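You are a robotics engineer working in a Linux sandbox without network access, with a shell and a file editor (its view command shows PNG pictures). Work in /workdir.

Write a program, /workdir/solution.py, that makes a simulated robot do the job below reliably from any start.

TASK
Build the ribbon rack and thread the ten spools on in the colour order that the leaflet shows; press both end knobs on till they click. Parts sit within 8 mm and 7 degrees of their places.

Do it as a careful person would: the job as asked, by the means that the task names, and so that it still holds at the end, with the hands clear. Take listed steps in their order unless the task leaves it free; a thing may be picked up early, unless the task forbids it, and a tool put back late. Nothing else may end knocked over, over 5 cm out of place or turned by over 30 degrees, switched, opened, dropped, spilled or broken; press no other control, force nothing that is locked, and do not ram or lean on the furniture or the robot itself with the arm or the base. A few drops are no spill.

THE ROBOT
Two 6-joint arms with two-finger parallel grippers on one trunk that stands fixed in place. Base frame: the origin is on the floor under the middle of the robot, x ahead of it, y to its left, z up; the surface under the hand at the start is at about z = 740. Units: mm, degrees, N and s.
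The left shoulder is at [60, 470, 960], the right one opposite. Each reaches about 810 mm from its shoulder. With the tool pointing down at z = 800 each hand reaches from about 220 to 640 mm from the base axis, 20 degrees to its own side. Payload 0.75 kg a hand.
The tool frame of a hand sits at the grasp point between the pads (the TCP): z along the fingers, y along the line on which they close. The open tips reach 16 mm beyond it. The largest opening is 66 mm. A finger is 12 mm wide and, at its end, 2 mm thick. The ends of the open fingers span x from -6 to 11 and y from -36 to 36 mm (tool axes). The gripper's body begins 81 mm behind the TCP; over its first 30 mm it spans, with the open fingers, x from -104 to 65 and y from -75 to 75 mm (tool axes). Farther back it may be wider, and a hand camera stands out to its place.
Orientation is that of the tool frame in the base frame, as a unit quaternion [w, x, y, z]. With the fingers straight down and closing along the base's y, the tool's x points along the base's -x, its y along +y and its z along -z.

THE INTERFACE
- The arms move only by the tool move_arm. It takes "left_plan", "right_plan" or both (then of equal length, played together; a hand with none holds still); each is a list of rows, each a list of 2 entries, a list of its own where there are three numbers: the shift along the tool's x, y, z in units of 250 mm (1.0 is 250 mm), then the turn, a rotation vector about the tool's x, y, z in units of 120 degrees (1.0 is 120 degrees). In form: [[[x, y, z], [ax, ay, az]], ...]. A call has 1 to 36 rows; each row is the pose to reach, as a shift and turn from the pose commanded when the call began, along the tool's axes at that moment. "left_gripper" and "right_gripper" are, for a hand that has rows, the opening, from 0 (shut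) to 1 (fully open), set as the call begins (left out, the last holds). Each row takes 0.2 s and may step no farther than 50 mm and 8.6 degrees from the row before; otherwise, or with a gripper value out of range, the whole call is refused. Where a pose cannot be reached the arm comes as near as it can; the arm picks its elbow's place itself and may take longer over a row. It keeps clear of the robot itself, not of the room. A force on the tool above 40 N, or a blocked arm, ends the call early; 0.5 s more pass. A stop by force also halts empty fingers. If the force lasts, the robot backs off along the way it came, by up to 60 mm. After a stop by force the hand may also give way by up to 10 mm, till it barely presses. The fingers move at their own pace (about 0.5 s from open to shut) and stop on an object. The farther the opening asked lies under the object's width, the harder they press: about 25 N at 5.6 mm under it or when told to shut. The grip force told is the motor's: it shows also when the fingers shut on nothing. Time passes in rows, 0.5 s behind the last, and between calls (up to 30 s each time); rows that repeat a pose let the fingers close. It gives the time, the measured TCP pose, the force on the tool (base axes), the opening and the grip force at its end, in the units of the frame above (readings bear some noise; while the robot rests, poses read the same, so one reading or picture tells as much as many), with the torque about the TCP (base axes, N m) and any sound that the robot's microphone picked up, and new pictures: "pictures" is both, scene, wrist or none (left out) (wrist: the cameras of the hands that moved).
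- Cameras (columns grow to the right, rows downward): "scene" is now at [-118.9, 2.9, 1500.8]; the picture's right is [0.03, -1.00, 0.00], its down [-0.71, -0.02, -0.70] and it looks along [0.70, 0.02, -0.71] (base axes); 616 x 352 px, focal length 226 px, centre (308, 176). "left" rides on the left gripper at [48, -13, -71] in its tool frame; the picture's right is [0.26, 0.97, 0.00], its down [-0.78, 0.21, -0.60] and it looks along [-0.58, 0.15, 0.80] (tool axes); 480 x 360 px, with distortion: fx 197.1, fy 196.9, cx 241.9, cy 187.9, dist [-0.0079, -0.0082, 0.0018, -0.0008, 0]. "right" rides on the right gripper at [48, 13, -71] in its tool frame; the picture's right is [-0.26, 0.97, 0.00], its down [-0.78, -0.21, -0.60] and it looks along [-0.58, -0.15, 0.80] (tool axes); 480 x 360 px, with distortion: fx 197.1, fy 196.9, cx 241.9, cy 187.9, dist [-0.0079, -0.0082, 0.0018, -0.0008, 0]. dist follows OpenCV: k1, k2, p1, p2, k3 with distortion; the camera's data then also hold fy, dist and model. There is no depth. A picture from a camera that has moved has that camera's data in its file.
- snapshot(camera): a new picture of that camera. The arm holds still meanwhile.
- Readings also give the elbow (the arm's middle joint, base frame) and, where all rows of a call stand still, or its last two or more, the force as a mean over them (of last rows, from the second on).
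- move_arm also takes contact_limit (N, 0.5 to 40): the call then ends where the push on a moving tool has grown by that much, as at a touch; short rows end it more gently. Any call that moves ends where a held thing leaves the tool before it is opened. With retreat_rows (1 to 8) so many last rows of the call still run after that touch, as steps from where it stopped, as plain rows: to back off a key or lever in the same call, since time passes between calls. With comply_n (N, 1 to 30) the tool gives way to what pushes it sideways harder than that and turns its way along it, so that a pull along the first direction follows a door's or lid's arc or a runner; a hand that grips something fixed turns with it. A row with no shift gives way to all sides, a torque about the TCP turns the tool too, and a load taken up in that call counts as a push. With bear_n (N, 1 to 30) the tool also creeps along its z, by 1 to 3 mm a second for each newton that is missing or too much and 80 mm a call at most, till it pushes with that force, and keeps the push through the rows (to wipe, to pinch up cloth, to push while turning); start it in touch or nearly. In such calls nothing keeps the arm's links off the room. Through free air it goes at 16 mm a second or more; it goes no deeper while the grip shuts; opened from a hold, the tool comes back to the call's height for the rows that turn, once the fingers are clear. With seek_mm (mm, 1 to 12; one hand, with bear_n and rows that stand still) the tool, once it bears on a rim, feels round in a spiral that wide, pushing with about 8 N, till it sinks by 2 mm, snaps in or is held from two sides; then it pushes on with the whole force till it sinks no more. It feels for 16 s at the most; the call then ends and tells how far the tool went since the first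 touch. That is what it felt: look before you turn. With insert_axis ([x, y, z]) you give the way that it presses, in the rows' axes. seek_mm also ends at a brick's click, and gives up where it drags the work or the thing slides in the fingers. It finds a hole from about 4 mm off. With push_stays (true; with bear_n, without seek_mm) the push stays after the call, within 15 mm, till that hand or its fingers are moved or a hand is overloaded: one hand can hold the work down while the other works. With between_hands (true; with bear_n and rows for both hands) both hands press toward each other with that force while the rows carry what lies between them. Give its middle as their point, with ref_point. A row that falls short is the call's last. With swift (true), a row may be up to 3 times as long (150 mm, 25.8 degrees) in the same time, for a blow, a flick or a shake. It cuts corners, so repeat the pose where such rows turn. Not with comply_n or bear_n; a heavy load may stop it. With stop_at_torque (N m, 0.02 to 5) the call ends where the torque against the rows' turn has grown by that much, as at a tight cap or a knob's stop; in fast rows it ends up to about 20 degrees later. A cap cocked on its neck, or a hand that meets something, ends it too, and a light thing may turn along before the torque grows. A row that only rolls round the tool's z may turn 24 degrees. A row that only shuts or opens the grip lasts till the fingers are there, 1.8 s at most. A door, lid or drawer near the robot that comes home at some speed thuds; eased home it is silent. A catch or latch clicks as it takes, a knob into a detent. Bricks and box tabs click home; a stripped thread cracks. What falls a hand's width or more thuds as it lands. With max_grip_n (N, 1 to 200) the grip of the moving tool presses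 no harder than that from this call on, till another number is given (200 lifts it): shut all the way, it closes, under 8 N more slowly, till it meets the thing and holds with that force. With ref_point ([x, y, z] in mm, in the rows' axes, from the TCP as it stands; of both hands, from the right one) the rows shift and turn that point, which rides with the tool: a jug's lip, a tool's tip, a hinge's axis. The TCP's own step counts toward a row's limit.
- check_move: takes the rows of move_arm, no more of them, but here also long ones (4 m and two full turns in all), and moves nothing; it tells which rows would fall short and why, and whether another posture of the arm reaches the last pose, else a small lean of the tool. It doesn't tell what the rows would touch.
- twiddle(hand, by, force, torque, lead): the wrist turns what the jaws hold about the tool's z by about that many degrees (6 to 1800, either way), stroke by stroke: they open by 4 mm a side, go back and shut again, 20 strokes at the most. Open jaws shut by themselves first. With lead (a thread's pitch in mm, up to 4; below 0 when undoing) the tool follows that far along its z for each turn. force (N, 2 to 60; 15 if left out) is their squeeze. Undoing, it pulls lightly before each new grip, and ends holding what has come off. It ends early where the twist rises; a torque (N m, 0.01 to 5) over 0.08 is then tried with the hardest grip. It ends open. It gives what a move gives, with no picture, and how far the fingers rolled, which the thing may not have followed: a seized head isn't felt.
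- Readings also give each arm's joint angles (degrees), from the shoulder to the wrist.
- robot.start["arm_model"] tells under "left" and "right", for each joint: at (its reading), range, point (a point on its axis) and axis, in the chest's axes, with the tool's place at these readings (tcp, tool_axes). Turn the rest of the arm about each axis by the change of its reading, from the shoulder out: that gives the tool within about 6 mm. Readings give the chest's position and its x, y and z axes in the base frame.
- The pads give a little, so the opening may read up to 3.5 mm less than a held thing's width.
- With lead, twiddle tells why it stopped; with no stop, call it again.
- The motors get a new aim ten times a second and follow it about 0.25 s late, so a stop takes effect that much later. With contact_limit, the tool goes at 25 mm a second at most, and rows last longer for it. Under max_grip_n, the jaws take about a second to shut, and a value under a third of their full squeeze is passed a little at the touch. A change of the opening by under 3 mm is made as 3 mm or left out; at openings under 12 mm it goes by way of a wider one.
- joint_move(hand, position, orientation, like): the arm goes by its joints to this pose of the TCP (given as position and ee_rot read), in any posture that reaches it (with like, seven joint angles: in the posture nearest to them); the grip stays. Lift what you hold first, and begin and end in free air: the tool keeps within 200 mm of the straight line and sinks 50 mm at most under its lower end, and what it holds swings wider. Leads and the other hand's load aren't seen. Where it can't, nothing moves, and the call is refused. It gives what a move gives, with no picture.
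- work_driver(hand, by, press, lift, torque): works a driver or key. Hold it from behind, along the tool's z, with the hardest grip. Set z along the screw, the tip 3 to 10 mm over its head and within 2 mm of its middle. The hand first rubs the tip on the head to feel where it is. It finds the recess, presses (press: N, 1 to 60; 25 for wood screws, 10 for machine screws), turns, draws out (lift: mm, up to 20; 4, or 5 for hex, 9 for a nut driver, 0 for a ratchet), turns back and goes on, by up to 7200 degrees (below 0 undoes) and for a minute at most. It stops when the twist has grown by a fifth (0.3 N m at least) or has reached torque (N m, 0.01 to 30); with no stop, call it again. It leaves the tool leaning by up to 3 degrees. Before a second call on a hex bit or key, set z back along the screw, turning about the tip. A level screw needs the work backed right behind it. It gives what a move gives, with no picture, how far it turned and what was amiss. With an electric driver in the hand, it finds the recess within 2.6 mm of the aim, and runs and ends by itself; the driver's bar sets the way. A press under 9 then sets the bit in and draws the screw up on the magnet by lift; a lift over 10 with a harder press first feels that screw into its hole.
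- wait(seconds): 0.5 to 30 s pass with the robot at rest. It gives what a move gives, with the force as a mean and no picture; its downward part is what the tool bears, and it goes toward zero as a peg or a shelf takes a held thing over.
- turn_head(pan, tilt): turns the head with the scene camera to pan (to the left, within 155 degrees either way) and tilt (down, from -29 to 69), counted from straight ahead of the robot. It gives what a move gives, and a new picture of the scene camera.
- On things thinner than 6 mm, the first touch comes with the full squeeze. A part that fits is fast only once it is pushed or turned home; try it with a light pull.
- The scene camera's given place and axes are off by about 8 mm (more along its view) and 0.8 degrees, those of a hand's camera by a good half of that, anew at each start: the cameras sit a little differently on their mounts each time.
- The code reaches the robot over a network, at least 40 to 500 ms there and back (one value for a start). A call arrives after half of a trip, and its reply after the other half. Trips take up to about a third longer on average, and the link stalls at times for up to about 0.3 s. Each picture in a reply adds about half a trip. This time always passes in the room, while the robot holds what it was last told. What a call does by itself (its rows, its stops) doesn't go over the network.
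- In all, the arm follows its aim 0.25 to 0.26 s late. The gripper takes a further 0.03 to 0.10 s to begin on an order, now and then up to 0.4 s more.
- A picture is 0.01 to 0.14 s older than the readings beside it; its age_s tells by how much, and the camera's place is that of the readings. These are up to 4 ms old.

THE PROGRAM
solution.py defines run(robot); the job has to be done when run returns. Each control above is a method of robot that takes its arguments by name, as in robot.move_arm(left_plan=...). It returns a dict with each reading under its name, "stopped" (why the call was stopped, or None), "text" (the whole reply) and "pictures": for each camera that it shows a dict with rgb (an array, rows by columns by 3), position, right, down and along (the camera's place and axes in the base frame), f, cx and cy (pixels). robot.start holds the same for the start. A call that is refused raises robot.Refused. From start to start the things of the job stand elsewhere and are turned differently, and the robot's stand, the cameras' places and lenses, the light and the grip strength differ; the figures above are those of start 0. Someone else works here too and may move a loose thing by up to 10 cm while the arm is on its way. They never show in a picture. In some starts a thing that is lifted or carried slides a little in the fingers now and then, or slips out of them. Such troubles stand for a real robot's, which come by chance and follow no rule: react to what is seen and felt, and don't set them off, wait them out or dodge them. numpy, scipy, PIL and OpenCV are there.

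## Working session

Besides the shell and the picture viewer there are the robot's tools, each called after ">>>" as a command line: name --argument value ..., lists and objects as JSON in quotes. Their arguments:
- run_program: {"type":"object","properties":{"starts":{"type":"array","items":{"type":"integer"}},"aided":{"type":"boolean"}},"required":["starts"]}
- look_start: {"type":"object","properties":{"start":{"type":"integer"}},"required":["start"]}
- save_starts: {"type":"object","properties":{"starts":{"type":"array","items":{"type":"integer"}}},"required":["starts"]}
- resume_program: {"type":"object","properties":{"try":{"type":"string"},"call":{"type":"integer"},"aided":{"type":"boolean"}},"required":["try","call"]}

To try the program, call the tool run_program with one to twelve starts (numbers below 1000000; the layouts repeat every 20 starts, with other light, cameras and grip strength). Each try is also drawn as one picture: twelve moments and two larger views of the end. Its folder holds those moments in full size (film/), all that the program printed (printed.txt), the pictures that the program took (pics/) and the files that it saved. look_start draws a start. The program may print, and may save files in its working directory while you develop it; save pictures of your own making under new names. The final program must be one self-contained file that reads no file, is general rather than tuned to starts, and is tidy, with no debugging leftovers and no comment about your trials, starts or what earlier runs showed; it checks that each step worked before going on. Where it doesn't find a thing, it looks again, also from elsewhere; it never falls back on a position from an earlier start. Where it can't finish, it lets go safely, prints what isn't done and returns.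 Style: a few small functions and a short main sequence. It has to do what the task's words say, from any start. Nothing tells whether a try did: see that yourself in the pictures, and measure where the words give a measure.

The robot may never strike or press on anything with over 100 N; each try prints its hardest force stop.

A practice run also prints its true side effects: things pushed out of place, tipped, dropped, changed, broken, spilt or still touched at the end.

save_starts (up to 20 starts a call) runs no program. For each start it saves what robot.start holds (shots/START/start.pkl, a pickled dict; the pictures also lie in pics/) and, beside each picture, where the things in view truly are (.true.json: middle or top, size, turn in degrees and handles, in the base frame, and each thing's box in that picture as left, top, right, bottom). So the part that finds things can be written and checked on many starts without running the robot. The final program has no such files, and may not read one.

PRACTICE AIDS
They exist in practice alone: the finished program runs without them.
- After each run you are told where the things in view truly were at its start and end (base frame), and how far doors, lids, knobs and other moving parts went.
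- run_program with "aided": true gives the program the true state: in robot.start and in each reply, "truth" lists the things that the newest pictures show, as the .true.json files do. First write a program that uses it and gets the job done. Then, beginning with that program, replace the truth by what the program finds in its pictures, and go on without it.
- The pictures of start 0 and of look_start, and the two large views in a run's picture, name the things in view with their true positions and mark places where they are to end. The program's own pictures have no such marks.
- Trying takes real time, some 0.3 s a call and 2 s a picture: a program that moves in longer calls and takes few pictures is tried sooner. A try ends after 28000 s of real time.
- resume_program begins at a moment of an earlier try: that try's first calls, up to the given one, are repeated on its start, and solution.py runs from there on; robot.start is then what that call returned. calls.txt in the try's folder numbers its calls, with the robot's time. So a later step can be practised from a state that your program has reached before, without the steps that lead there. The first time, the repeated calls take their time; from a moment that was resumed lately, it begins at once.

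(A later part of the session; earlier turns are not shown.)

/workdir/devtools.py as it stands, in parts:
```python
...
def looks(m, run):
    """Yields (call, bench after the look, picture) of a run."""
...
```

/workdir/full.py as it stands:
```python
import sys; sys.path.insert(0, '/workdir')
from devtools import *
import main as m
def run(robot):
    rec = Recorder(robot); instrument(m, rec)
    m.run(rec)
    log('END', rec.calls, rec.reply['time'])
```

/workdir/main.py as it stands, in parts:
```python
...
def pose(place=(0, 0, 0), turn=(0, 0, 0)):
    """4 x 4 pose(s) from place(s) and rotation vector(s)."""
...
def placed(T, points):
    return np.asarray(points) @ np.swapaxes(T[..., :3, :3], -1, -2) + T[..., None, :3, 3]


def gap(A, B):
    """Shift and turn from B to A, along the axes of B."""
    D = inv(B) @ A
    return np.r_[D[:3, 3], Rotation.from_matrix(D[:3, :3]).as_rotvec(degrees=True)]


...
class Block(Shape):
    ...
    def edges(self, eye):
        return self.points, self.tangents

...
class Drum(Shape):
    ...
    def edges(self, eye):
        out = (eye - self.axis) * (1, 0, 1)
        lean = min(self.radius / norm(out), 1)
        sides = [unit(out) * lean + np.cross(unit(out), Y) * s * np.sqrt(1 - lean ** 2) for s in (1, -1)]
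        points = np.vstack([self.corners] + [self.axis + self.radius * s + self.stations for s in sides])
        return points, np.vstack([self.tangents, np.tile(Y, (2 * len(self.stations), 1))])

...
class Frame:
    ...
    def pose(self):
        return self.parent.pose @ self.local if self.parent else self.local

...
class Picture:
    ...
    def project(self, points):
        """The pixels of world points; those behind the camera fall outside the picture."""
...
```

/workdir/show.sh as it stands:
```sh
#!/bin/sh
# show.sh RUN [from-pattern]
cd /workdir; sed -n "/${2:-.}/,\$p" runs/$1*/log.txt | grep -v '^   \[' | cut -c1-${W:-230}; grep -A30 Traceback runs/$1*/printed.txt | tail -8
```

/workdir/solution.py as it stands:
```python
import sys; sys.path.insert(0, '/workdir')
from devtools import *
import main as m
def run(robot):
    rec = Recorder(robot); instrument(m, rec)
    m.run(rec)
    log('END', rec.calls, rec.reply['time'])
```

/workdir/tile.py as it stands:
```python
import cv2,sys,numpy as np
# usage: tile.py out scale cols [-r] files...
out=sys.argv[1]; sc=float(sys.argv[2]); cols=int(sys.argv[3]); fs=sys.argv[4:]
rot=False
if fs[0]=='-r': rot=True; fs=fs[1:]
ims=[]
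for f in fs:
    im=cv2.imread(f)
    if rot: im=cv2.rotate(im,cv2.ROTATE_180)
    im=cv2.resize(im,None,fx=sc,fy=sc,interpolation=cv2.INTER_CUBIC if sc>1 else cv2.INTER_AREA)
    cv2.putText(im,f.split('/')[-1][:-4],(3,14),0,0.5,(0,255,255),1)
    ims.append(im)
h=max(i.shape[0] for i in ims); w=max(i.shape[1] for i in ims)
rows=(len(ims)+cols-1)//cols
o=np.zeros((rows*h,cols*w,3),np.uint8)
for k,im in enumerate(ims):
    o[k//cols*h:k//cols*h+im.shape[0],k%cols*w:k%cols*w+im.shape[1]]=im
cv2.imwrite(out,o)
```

View /workdir/runs/031_start8/film.png

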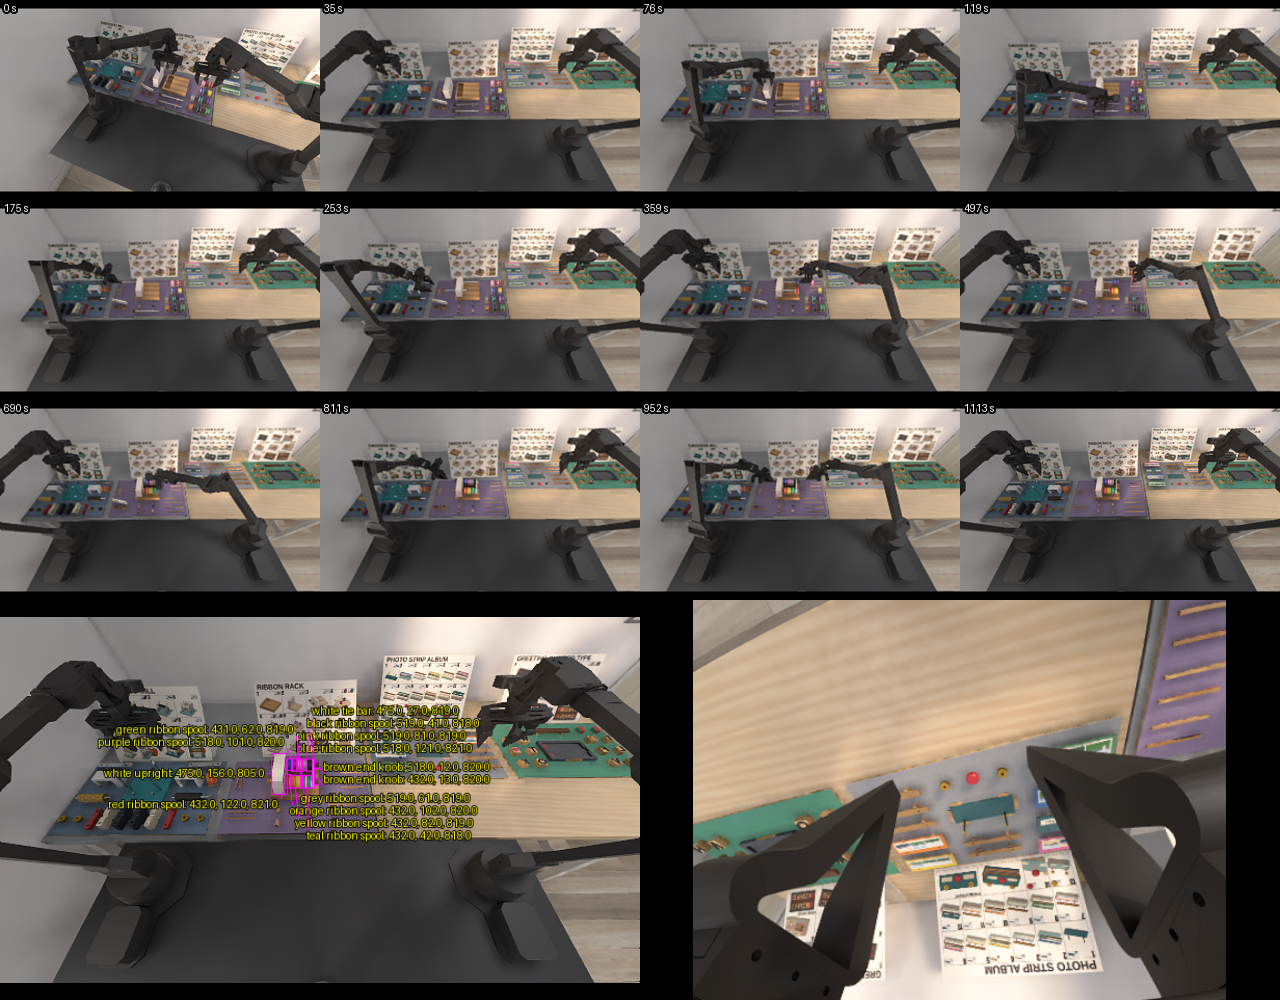

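```bash
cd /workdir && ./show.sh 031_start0
```

```text
## checkpoint step000 call 0
##### survey time 0.0
[5] head camera 0.5s kit:1238/0.79/0.55
[6] right camera 0.5s kit:708/0.73/0.68
[7] right camera 0.5s kit:521/0.88/0.82
[8] right camera 0.3s kit:773/0.83/0.80
[10] left camera 0.4s kit:510/0.76/0.69
[11] left camera 0.2s kit:470/0.80/0.75
[12] left camera 0.6s kit:761/0.81/0.63 green:15/0.80/0.19! purple:25/0.72/0.21! yellow:27/0.70/0.23!
[13] left camera 0.1s kit:444/0.87/0.58
== find upright
  [13-13] locate (array([ 6.02, 92.54,  0.99,  0.01, -0.45, -0.65]), np.float64(0.96))
[14] left camera 0.3s kit:251/0.85/0.75 upright:163/0.96/0.82
  [13-14] find [ 4.9  93.36 -0.89  0.12  0.03  0.06]
== find tie bar
  [14-14] locate (array([-73.58, 180.38,  17.61,   0.15,  -0.01, 126.97]), np.float64(0.88))
[15] left camera 0.3s kit:328/0.97/0.82 tie:84/0.88/0.84
  [14-15] find [-75.31 182.39  15.18   0.02  -0.57 124.96]
## checkpoint step015 call 15
##### fit_upright time 75.1
== pick upright
  choose 0.1s left tool z [-0.  0. -1.] x [-1.    0.01  0.  ] at [-0.  0. 74.]
[16] left camera 0.1s kit:186/0.88/0.73 upright:77/1.00/0.91
  [16-16] confirm ('upright', True, array([ 4.82, 93.32, -0.88,  0.19,  0.24,  0.02]))
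[17] left camera 0.1s kit:162/0.88/0.73 upright:74/0.99/0.83
  [16-20] grasp ('left', 41.8)
[21] left camera 0.1s kit:20/1.00/0.57 upright:53/0.92/0.76
[23] left camera 0.7s kit:171/0.85/0.47 base:44/1.00/0.15! upright:56/0.89/0.32?
[24] left camera 0.3s kit:186/0.91/0.83 upright:56/0.98/0.81
  advance to 13: at [14.75  0.7   0.37] base [-0.11 -0.12  0.04] F [-3.2  1.4 -7.5]
[25] left camera 0.2s kit:120/0.85/0.86 upright:55/1.00/0.84
  advance to -10: at [-11.18   0.44   0.43] base [-0.31  0.15  0.11] F [-1.4 -0.3  0. ]
  [25-26] feed 10: left 0.8
[30] left camera 0.3s kit:417/0.80/0.82 upright:77/1.00/0.78
  [30-30] confirm ('upright', True, array([ 0.28, -0.06,  6.84,  0.  , -0.17, -0.05]))
## checkpoint step030 call 30
##### fit_rod rod 43 time 112.6
== pick rod
  choose 0.5s left tool z [ 0.26 -0.01 -0.97] x [ 0.01  1.   -0.  ] at [ -2.33 -66.     8.69]
[31] left camera 0.3s kit:412/0.85/0.85 rod:119/0.77/0.77
  [31-31] confirm ('rod', True, array([-133.7 ,   21.6 ,   17.91,   -0.19,   -0.  ,    0.09]))
[32] left camera 0.3s kit:231/0.84/0.84 rod:106/0.69/0.79
  [31-35] grasp ('left', 11.0)
[36] left camera 0.3s kit:146/0.79/0.82 rod:53/0.87/0.83
[37] left camera 0.9s kit:192/0.80/0.76 rod:49/0.88/0.85
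[38] left camera 0.5s kit:192/0.83/0.83 rod:49/0.84/0.86
  advance to 13: at [13.59  2.19  0.61] base [-0.24  0.22  0.09] F [-10.4   3.7   0.6]
[39] left camera 0.6s kit:166/0.86/0.86 rod:49/0.80/0.87 red:24/0.92/0.24!
  advance to 7: at [6.84 2.3  0.07] base [-0.23  0.2   0.08] F [-9.9  4.1  1. ]
[40] left camera 0.5s kit:142/0.80/0.87 rod:48/0.85/0.88 red:35/0.89/0.22!
  advance to 4: at [4.46 1.02 0.22] base [-0.23  0.19  0.08] F [ 1.5  0.  -4.7]
[41] left camera 0.5s kit:114/0.80/0.90 rod:41/0.90/0.87 red:32/0.81/0.23!
  advance to -10: at [-9.34  1.59  0.45] base [-0.21  0.12 -0.05] F [-10.4   5.    1.5]
  [41-49] feed 68: left 0.1
[52] left camera 0.4s kit:288/0.82/0.87 rod:72/0.85/0.87 yellow:27/0.44/0.23!
  [52-52] confirm ('rod', True, array([ 43.68, 115.06,  69.37,  -0.1 ,  -0.  ,  -0.11]))
== push home rod
[53] left camera 0.4s kit:361/0.81/0.86 rod:33/0.76/0.67
  [53-53] confirm ('rod', True, array([ 43.66, 116.93,  68.25,  -0.55,  -0.  ,  -0.06]))
  [53-56] approach ('left', np.float64(0.8), array([-0.01, -0.72, -0.7 ]), array([1.24, 4.25, 0.4 ]))
  [56-66] feed 100: left 1.4
[71] left camera 1.0s kit:224/0.86/0.82 rod:36/0.61/0.52
  [52-71] push_home 0.6
## checkpoint step071 call 71
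##### fit_rod rod -43 time 195.8
== pick rod
  choose 0.7s left tool z [-0. -0. -1.] x [ 0.01  1.   -0.  ] at [ -0. -66.   5.]
[72] left camera 0.8s kit:494/0.85/0.87 rod:134/0.74/0.81
  [72-72] confirm ('rod', True, array([-189.81,   21.61,   18.36,    0.01,   -0.  ,   -0.06]))
[73] left camera 0.8s kit:283/0.89/0.88 rod:115/0.75/0.85
  [72-77] grasp ('left', 11.0)
[78] left camera 1.2s kit:146/0.82/0.87 rod:59/0.75/0.88
[79] left camera 1.0s kit:218/0.89/0.84 rod:44/0.95/0.85
[80] left camera 0.6s kit:217/0.89/0.86 rod:44/0.98/0.86
  advance to 13: at [14.3   2.24  0.42] base [-0.3   0.02  0.02] F [-5.1  3.   2.4]
[81] left camera 0.6s kit:203/0.98/0.87 rod:44/0.93/0.86
  advance to 7: at [8.54 1.86 0.08] base [-0.3   0.01  0.01] F [-5.2  4.3  1.1]
[82] left camera 0.5s kit:190/0.97/0.87 rod:44/0.91/0.85
  advance to 4: at [4.5  1.45 0.07] base [-0.3  -0.    0.01] F [-6.3  4.3  1.2]
[83] left camera 1.4s kit:176/0.94/0.88 rod:43/0.81/0.85
  advance to -10: at [2.5  3.65 0.59] base [-0.14 -3.15  0.2 ] F [-7.8  8.7  2.4]
[84] left camera 0.6s kit:207/0.92/0.86 rod:44/0.77/0.86
  advance to 20: at [19.67  1.49  0.72] base [ 0.01 -3.65  0.21] F [ 7.2 -4.3 -4.2]
[85] left camera 1.3s kit:193/0.96/0.87 rod:42/0.86/0.85
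  advance to 13: at [12.04  4.02  1.25] base [ 0.13 -3.92  0.19] F [-5.8  4.   1.7]
[86] left camera 1.3s kit:192/0.97/0.87 rod:42/0.86/0.86
  advance to 7: at [6.64 2.96 0.53] base [ 0.32 -4.05  0.29] F [-6.2  4.8  0.6]
[87] left camera 1.3s kit:194/0.95/0.88 rod:40/0.88/0.85
  advance to 4: at [4.7  2.71 0.19] base [ 0.36 -4.08  0.33] F [-5.5  5.3  1. ]
[88] left camera 1.3s kit:187/0.91/0.88 rod:44/0.77/0.84
  advance to -10: at [3.56 3.71 1.38] base [ 0.84 -4.47  0.3 ] F [-8.9 10.8  0.9]
[89] left camera 1.3s kit:211/0.95/0.86 rod:46/0.78/0.86
  advance to 20: at [20.    1.28  0.48] base [ 0.76 -4.54  0.36] F [ 6.5 -4.7 -3.3]
[90] left camera 1.2s kit:198/0.96/0.87 rod:44/0.89/0.85
  advance to 13: at [12.49  1.55  1.3 ] base [ 0.72 -4.56  0.37] F [-5.5  3.7  0.8]
[91] left camera 1.3s kit:191/0.96/0.87 rod:44/0.91/0.84
  advance to 7: at [8.06 1.68 0.53] base [ 0.6  -4.63  0.24] F [-7.2  4.4  1.2]
[92] left camera 0.5s kit:190/0.92/0.87 rod:45/0.87/0.85
  advance to 4: at [4.33 2.51 0.05] base [ 0.54 -4.59  0.23] F [-6.1  5.   1.6]
[93] left camera 1.4s kit:182/0.92/0.87 rod:41/0.85/0.83
  advance to -10: at [4.3  8.92 1.43] base [-0.71 -4.88  0.4 ] F [-5.1 11.3  2.3]
[94] left camera 1.2s kit:213/0.94/0.85 rod:44/0.91/0.84
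  advance to 20: at [20.16  1.46  1.06] base [-0.67 -5.12  0.37] F [ 6.8 -4.9 -4.9]
[95] left camera 1.1s kit:216/0.95/0.85 rod:46/0.87/0.85
  advance to 13: at [13.95  1.61  0.35] base [-0.7  -5.1   0.32] F [-5.7  5.1  0.2]
[96] left camera 1.3s kit:214/0.93/0.87 rod:45/0.87/0.85
  advance to 7: at [6.75 3.52 0.48] base [ 0.51 -4.96 -0.06] F [-5.8  5.   0.7]
[97] left camera 1.2s kit:191/0.91/0.87 rod:45/0.87/0.86
  advance to 4: at [3.62 1.73 0.45] base [ 0.33 -4.65 -0.04] F [-6.1  6.1  1.4]
[98] left camera 0.4s kit:176/0.95/0.86 rod:39/0.74/0.81
  advance to -10: at [-11.77   1.51   0.66] base [ 0.74 -1.15 -0.3 ] F [-5.8  5.9  0.6]
  [98-108] feed 66: left 65.8
[109] left camera 0.5s kit:215/0.91/0.85 rod:44/0.98/0.87
  advance to 20: at [20.45  3.37  1.15] base [-0.32 -0.3  -0.18] F [ 6.7 -5.1 -4.4]
!! [109] FAILURE in fit_rod: the rod catches in its hole @ ['fit_rod', 'withdraw']
== recover
## checkpoint step111 call 111
##### fit_rod rod -43 time 297.1
[112] left camera 0.5s kit:146/0.93/0.86 rod:38/0.92/0.78
[113] left camera 0.5s kit:141/0.92/0.84 rod:41/0.90/0.80
  advance to 13: at [13.67  2.09  0.27] base [-0.38 -0.64 -0.11] F [-5.2  5.1  2.2]
[114] left camera 0.4s kit:145/0.81/0.87 rod:39/0.95/0.77
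  advance to 7: at [6.72 1.94 0.45] base [-0.41 -0.67 -0.14] F [-4.8  5.2  2. ]
[115] left camera 0.5s kit:136/0.90/0.88 rod:40/0.82/0.77
  advance to 4: at [4.24 1.51 0.56] base [-0.39 -0.77 -0.13] F [-3.4  5.1  2.6]
[116] left camera 1.2s kit:125/0.86/0.88 rod:33/0.76/0.76
  advance to -10: at [-7.01  1.78  0.56] base [-0.45 -1.08 -0.07] F [-5.1  7.7  2.6]
  [116-126] feed 71: left 70.7
[127] left camera 0.4s kit:132/0.93/0.87 rod:39/0.95/0.79
  advance to 20: at [21.32  4.11  1.15] base [-0.07 -0.83 -0.17] F [ 4.4 -5.7 -6.8]
!! [127] FAILURE in fit_rod: the rod catches in its hole @ ['fit_rod', 'withdraw']
== recover
## checkpoint step129 call 129
##### fit_rod rod -43 time 334.5
== hand over rod
!! [129] FAILURE in hand_over: no hand reaches there @ ['hand_over', 'meeting', 'best']
== recover
## checkpoint step131 call 131
##### fit_rod rod -43 time 338.6
== hand over rod
!! [131] FAILURE in hand_over: no hand reaches there @ ['hand_over', 'meeting', 'best']
== recover
## checkpoint step133 call 133
##### fit_rod rod -43 time 342.6
== hand over rod
!! [133] FAILURE in hand_over: no hand reaches there @ ['hand_over', 'meeting', 'best']
== recover
== put down rod
!! [135] FAILURE in put_down: no hand reaches there @ ['put_down', 'best']
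END 135 346.7
```

```bash
cd /workdir && sed -n '/^\[78\]/,/^\[109\]/p' runs/031_start0/log.txt | grep '^   \[' | cut -c1-200; python tile.py view/a.jpg 1 2 runs/031_start0/ov/{082,083,098,116}.jpg
```

```text
   [79] l n17 miss [ 0.1 -1.2  0.7] q [-27.  17. 116.  10.  36.  59.] F [-0.7 -0.6  2.2] open 11.0
   [80] l n2 miss [-2.1  0.3 -1.1] q [-27.  18. 116.   8.  35.  60.] F [-5.1  3.   2.4] open 11.0
   [81] l n3 miss [-1.2  1.1 -1.4] q [-28.  18. 115.   8.  35.  59.] F [-5.2  4.3  1.1] open 11.0
   [82] l n2 miss [-1.2  0.4 -0.6] q [-28.  19. 114.   8.  35.  58.] F [-6.3  4.3  1.2] open 11.0
   [83] l n8 miss [ 1.3  8.5 -2.2] q [-29.  20. 113.   9.  36.  56.] F [-7.8  8.7  2.4] open 11.0
   [84] l n5 miss [ 0.5 -1.3  0.4] q [-27.  18. 115.   8.  35.  60.] F [ 7.2 -4.3 -4.2] open 11.0
   [85] l n3 miss [ 0.3 -1.1 -1.1] q [-28.  19. 114.   9.  36.  57.] F [-5.8  4.   1.7] open 11.0
   [86] l n2 miss [-0.3 -0.6 -0.1] q [-29.  19. 113.  11.  37.  54.] F [-6.2  4.8  0.6] open 11.0
   [87] l n1 miss [-0.5  0.4  0.1] q [-30.  19. 112.  12.  38.  53.] F [-5.5  5.3  1. ] open 11.0
   [88] l n8 miss [ 1.4 13.5 -3.4] q [-30.  21. 111.  13.  40.  51.] F [-8.9 10.8  0.9] open 11.0
   [89] l n5 miss [ 0.  -0.3  0.3] q [-28.  19. 114.  12.  37.  55.] F [ 6.5 -4.7 -3.3] open 11.0
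   [90] l n3 miss [-1.1  0.4 -0.2] q [-29.  20. 114.  13.  37.  53.] F [-5.5  3.7  0.8] open 11.0
   [91] l n2 miss [-0.   1.  -0.8] q [-30.  20. 112.  15.  39.  51.] F [-7.2  4.4  1.2] open 11.0
   [92] l n2 miss [-0.3  0.2 -0.2] q [-31.  21. 111.  15.  40.  50.] F [-6.1  5.   1.6] open 11.0
   [93] l n8 miss [ 2.7 14.1 -2.6] q [-31.  22. 110.  16.  41.  48.] F [-5.1 11.3  2.3] open 11.0
   [94] l n4 miss [ 0.9 -0.2 -0.9] q [-29.  20. 113.  15.  39.  51.] F [ 6.8 -4.9 -4.9] open 11.0
   [95] l n3 miss [ 1.   0.4 -0.5] q [-31.  20. 113.  17.  40.  49.] F [-5.7  5.1  0.2] open 11.0
   [96] l n3 miss [-0.   0.1  0.1] q [-32.  20. 112.  17.  41.  48.] F [-5.8  5.   0.7] open 11.0
   [97] l n1 miss [-0.4 -0.2 -0.4] q [-32.  21. 111.  17.  41.  47.] F [-6.1  6.1  1.4] open 11.0
   [98] l n7 miss [0.4 1.7 0.1] q [-33.  22. 109.  17.  43.  46.] F [-5.8  5.9  0.6] open 11.0
   [99] l n4 miss [ 1.6 10.2 -0.5] q [-34.  23. 107.  18.  45.  45.] F [-9.  11.3  4.6] open 11.0
   [100] l n3 miss [-0.9 -0.3 -0.4] q [-33.  22. 109.  17.  43.  47.] F [ 7.3 -6.5 -5.8] open 11.0
   [101] l n3 miss [ 0.2  7.4 -1. ] q [-34.  23. 108.  17.  44.  46.] F [-10.1  10.7   4.2] open 11.0
   [102] l n2 miss [-1.1 -1.6 -0.1] q [-34.  22. 109.  17.  43.  47.] F [ 6.6 -6.2 -5.5] open 11.0
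   [103] l n3 miss [1.2 9.6 0.9] q [-34.  23. 108.  18.  44.  45.] F [-9.4 11.4  4.1] open 11.0
   [104] l n2 miss [-0.5  0.  -0.1] q [-33.  22. 109.  17.  43.  47.] F [ 6.3 -6.2 -4.3] open 11.0
   [105] l n4 miss [ 1.3  8.1 -0. ] q [-34.  23. 108.  18.  44.  45.] F [-9.4 11.   4.6] open 11.0
   [106] l n3 miss [-1.  -1.8 -0.4] q [-34.  22. 109.  17.  43.  46.] F [ 8.1 -6.4 -4.8] open 11.0
   [107] l n3 miss [ 0.2  9.4 -0.4] q [-34.  23. 107.  18.  45.  45.] F [-10.8  11.9   6.9] open 11.0
   [108] l n3 miss [-0.7  0.3  0.1] q [-33.  22. 109.  17.  43.  46.] F [ 7.4 -4.8 -4.1] open 11.0
   [109] l n8 miss [ 0.2 -0.2  1.3] q [-29.  20. 112.  17.  41.  50.] F [ 6.7 -5.1 -4.4] open 11.0
```

View /workdir/view/a.jpg

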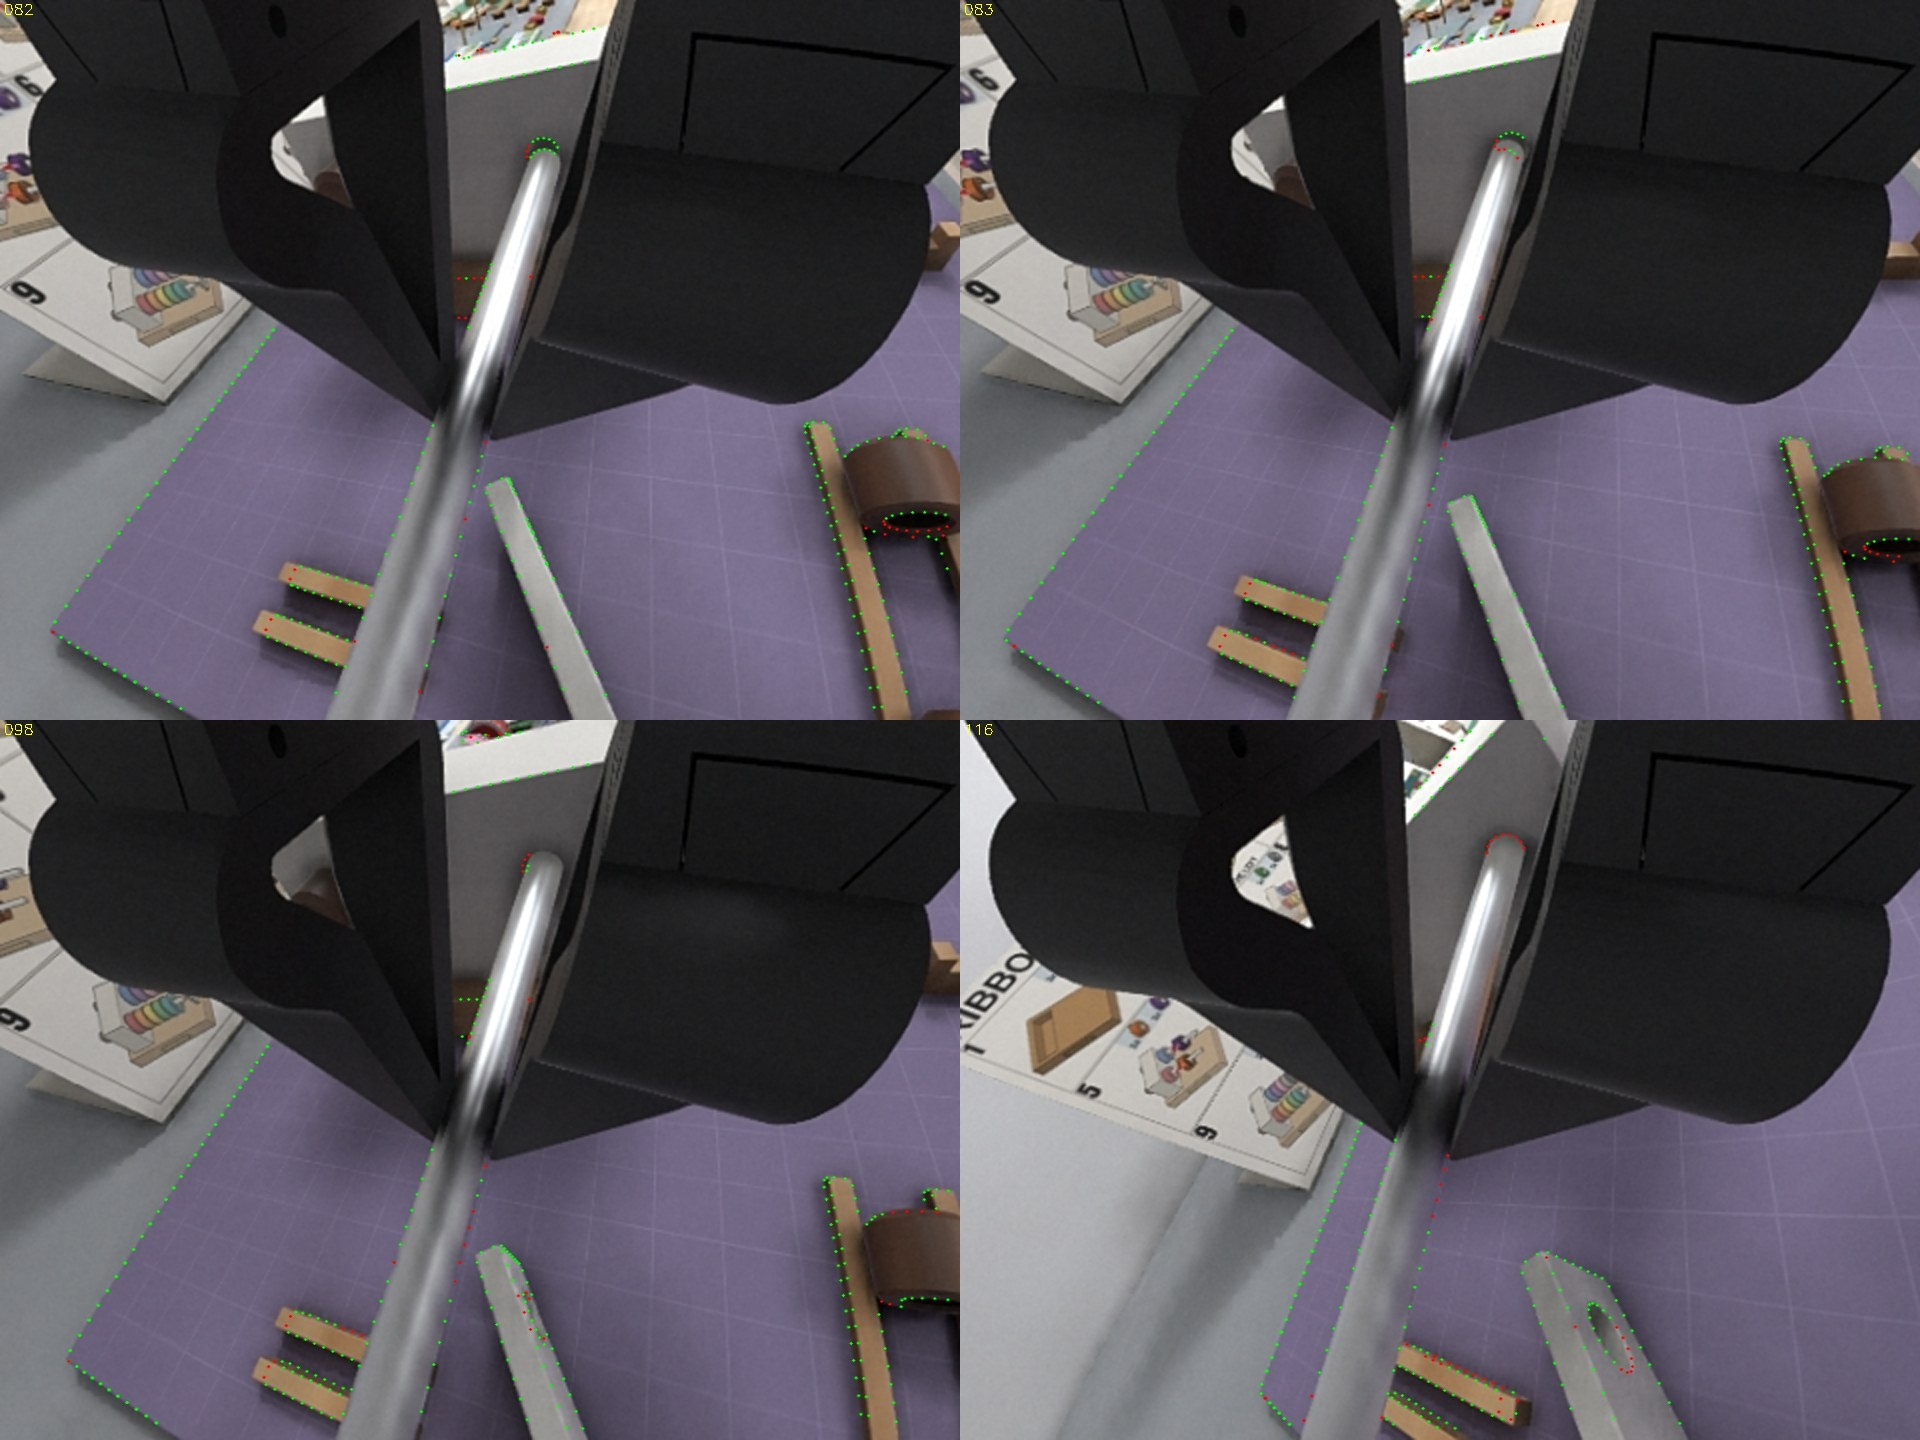

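```bash
cd /workdir && cat > t38.py <<'E'
from devtools import *
import main as m
from main import *
run=sys.argv[1]; calls=[int(c) for c in sys.argv[2].split(',')]; cx,cy,half=[int(v) for v in sys.argv[3].split(',')]
ims=[]
for call,bench,p in looks(m,run):
    if call in calls:
        s=480//(2*half)
        im=cv2.resize(p.rgb.astype(np.uint8)[...,::-1],None,fx=s,fy=s,interpolation=cv2.INTER_CUBIC)
        raw=im.copy()
        eye=p.pose[:3,3]
        for body,c in [(bench.upright,(0,255,0))]+[(r,(0,0,255)) for r in bench.rods]:
            T=body.pose
            pts=np.vstack([sh.edges((eye-T[:3,3])@T[:3,:3])[0] for sh in body.shapes])
            for u in p.project(placed(T,pts)):
                cv2.circle(im,tuple(np.round(((u+.5)*s-.5)*16).astype(int)),20,c,-1,cv2.LINE_AA,4)
        im=cv2.rotate(im,cv2.ROTATE_180)[(cy-half)*s:(cy+half)*s,(cx-half)*s:(cx+half)*s].copy()
        cv2.putText(im,str(call),(5,20),0,.7,(0,255,255),2); ims.append(im)
        print(call,'rod in hand',gap(bench.left.held.local,np.eye(4)) if bench.left.held else '', 'upr',gap(bench.upright.local,np.eye(4)))
while len(ims)%4: ims.append(0*ims[0])
cv2.imwrite('view/a.jpg',np.vstack([np.hstack(ims[k:k+4]) for k in range(0,len(ims),4)]))
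E
python t38.py 031_start0 79,82,83,84,87,88,97,98,109,115,116,127 272,72,30
```

```text
79 rod in hand [  67.41   -0.65    0.71 -126.67 -126.01    2.11] upr [-0.08 -0.02  6.69 -0.09  0.06 -0.15]
82 rod in hand [  69.04   -0.7     0.27 -126.7  -126.13    1.9 ] upr [-0.11 -0.    6.73 -0.08  0.06 -0.14]
83 rod in hand [  69.56   -0.7     0.41 -126.77 -126.21    1.73] upr [-0.13  0.02  6.75 -0.07  0.06 -0.14]
84 rod in hand [  70.07   -0.72    0.86 -127.01 -126.42    1.23] upr [-0.14  0.04  6.77 -0.05  0.06 -0.13]
87 rod in hand [ 69.94  -0.61   2.33 127.08 126.83   0.77] upr [-0.14  0.06  6.79 -0.05  0.05 -0.13]
88 rod in hand [ 69.71  -0.57   2.16 127.1  126.91   0.66] upr [-0.14  0.06  6.8  -0.05  0.05 -0.12]
97 rod in hand [ 69.29  -0.51   6.53 124.99 125.03   4.91] upr [-0.14  0.1   6.85 -0.03  0.03 -0.11]
98 rod in hand [ 69.48  -0.55   6.75 124.98 124.93   5.04] upr [-0.14  0.1   6.85 -0.03  0.03 -0.11]
109 rod in hand [ 70.66  -0.64   8.49 124.57 124.14   6.25] upr [-0.14  0.1   6.85 -0.03  0.03 -0.11]
115 rod in hand [ 73.42  -0.71   8.24 124.4  124.07   6.52] upr [-0.14  0.08  6.86 -0.06  0.02 -0.11]
116 rod in hand [ 73.2   -0.78   8.34 124.46 124.02   6.51] upr [-0.14  0.08  6.87 -0.06  0.02 -0.11]
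127 rod in hand [ 74.87  -1.02   9.16 124.03 123.25   7.72] upr [-0.14  0.07  6.87 -0.06  0.02 -0.11]
```

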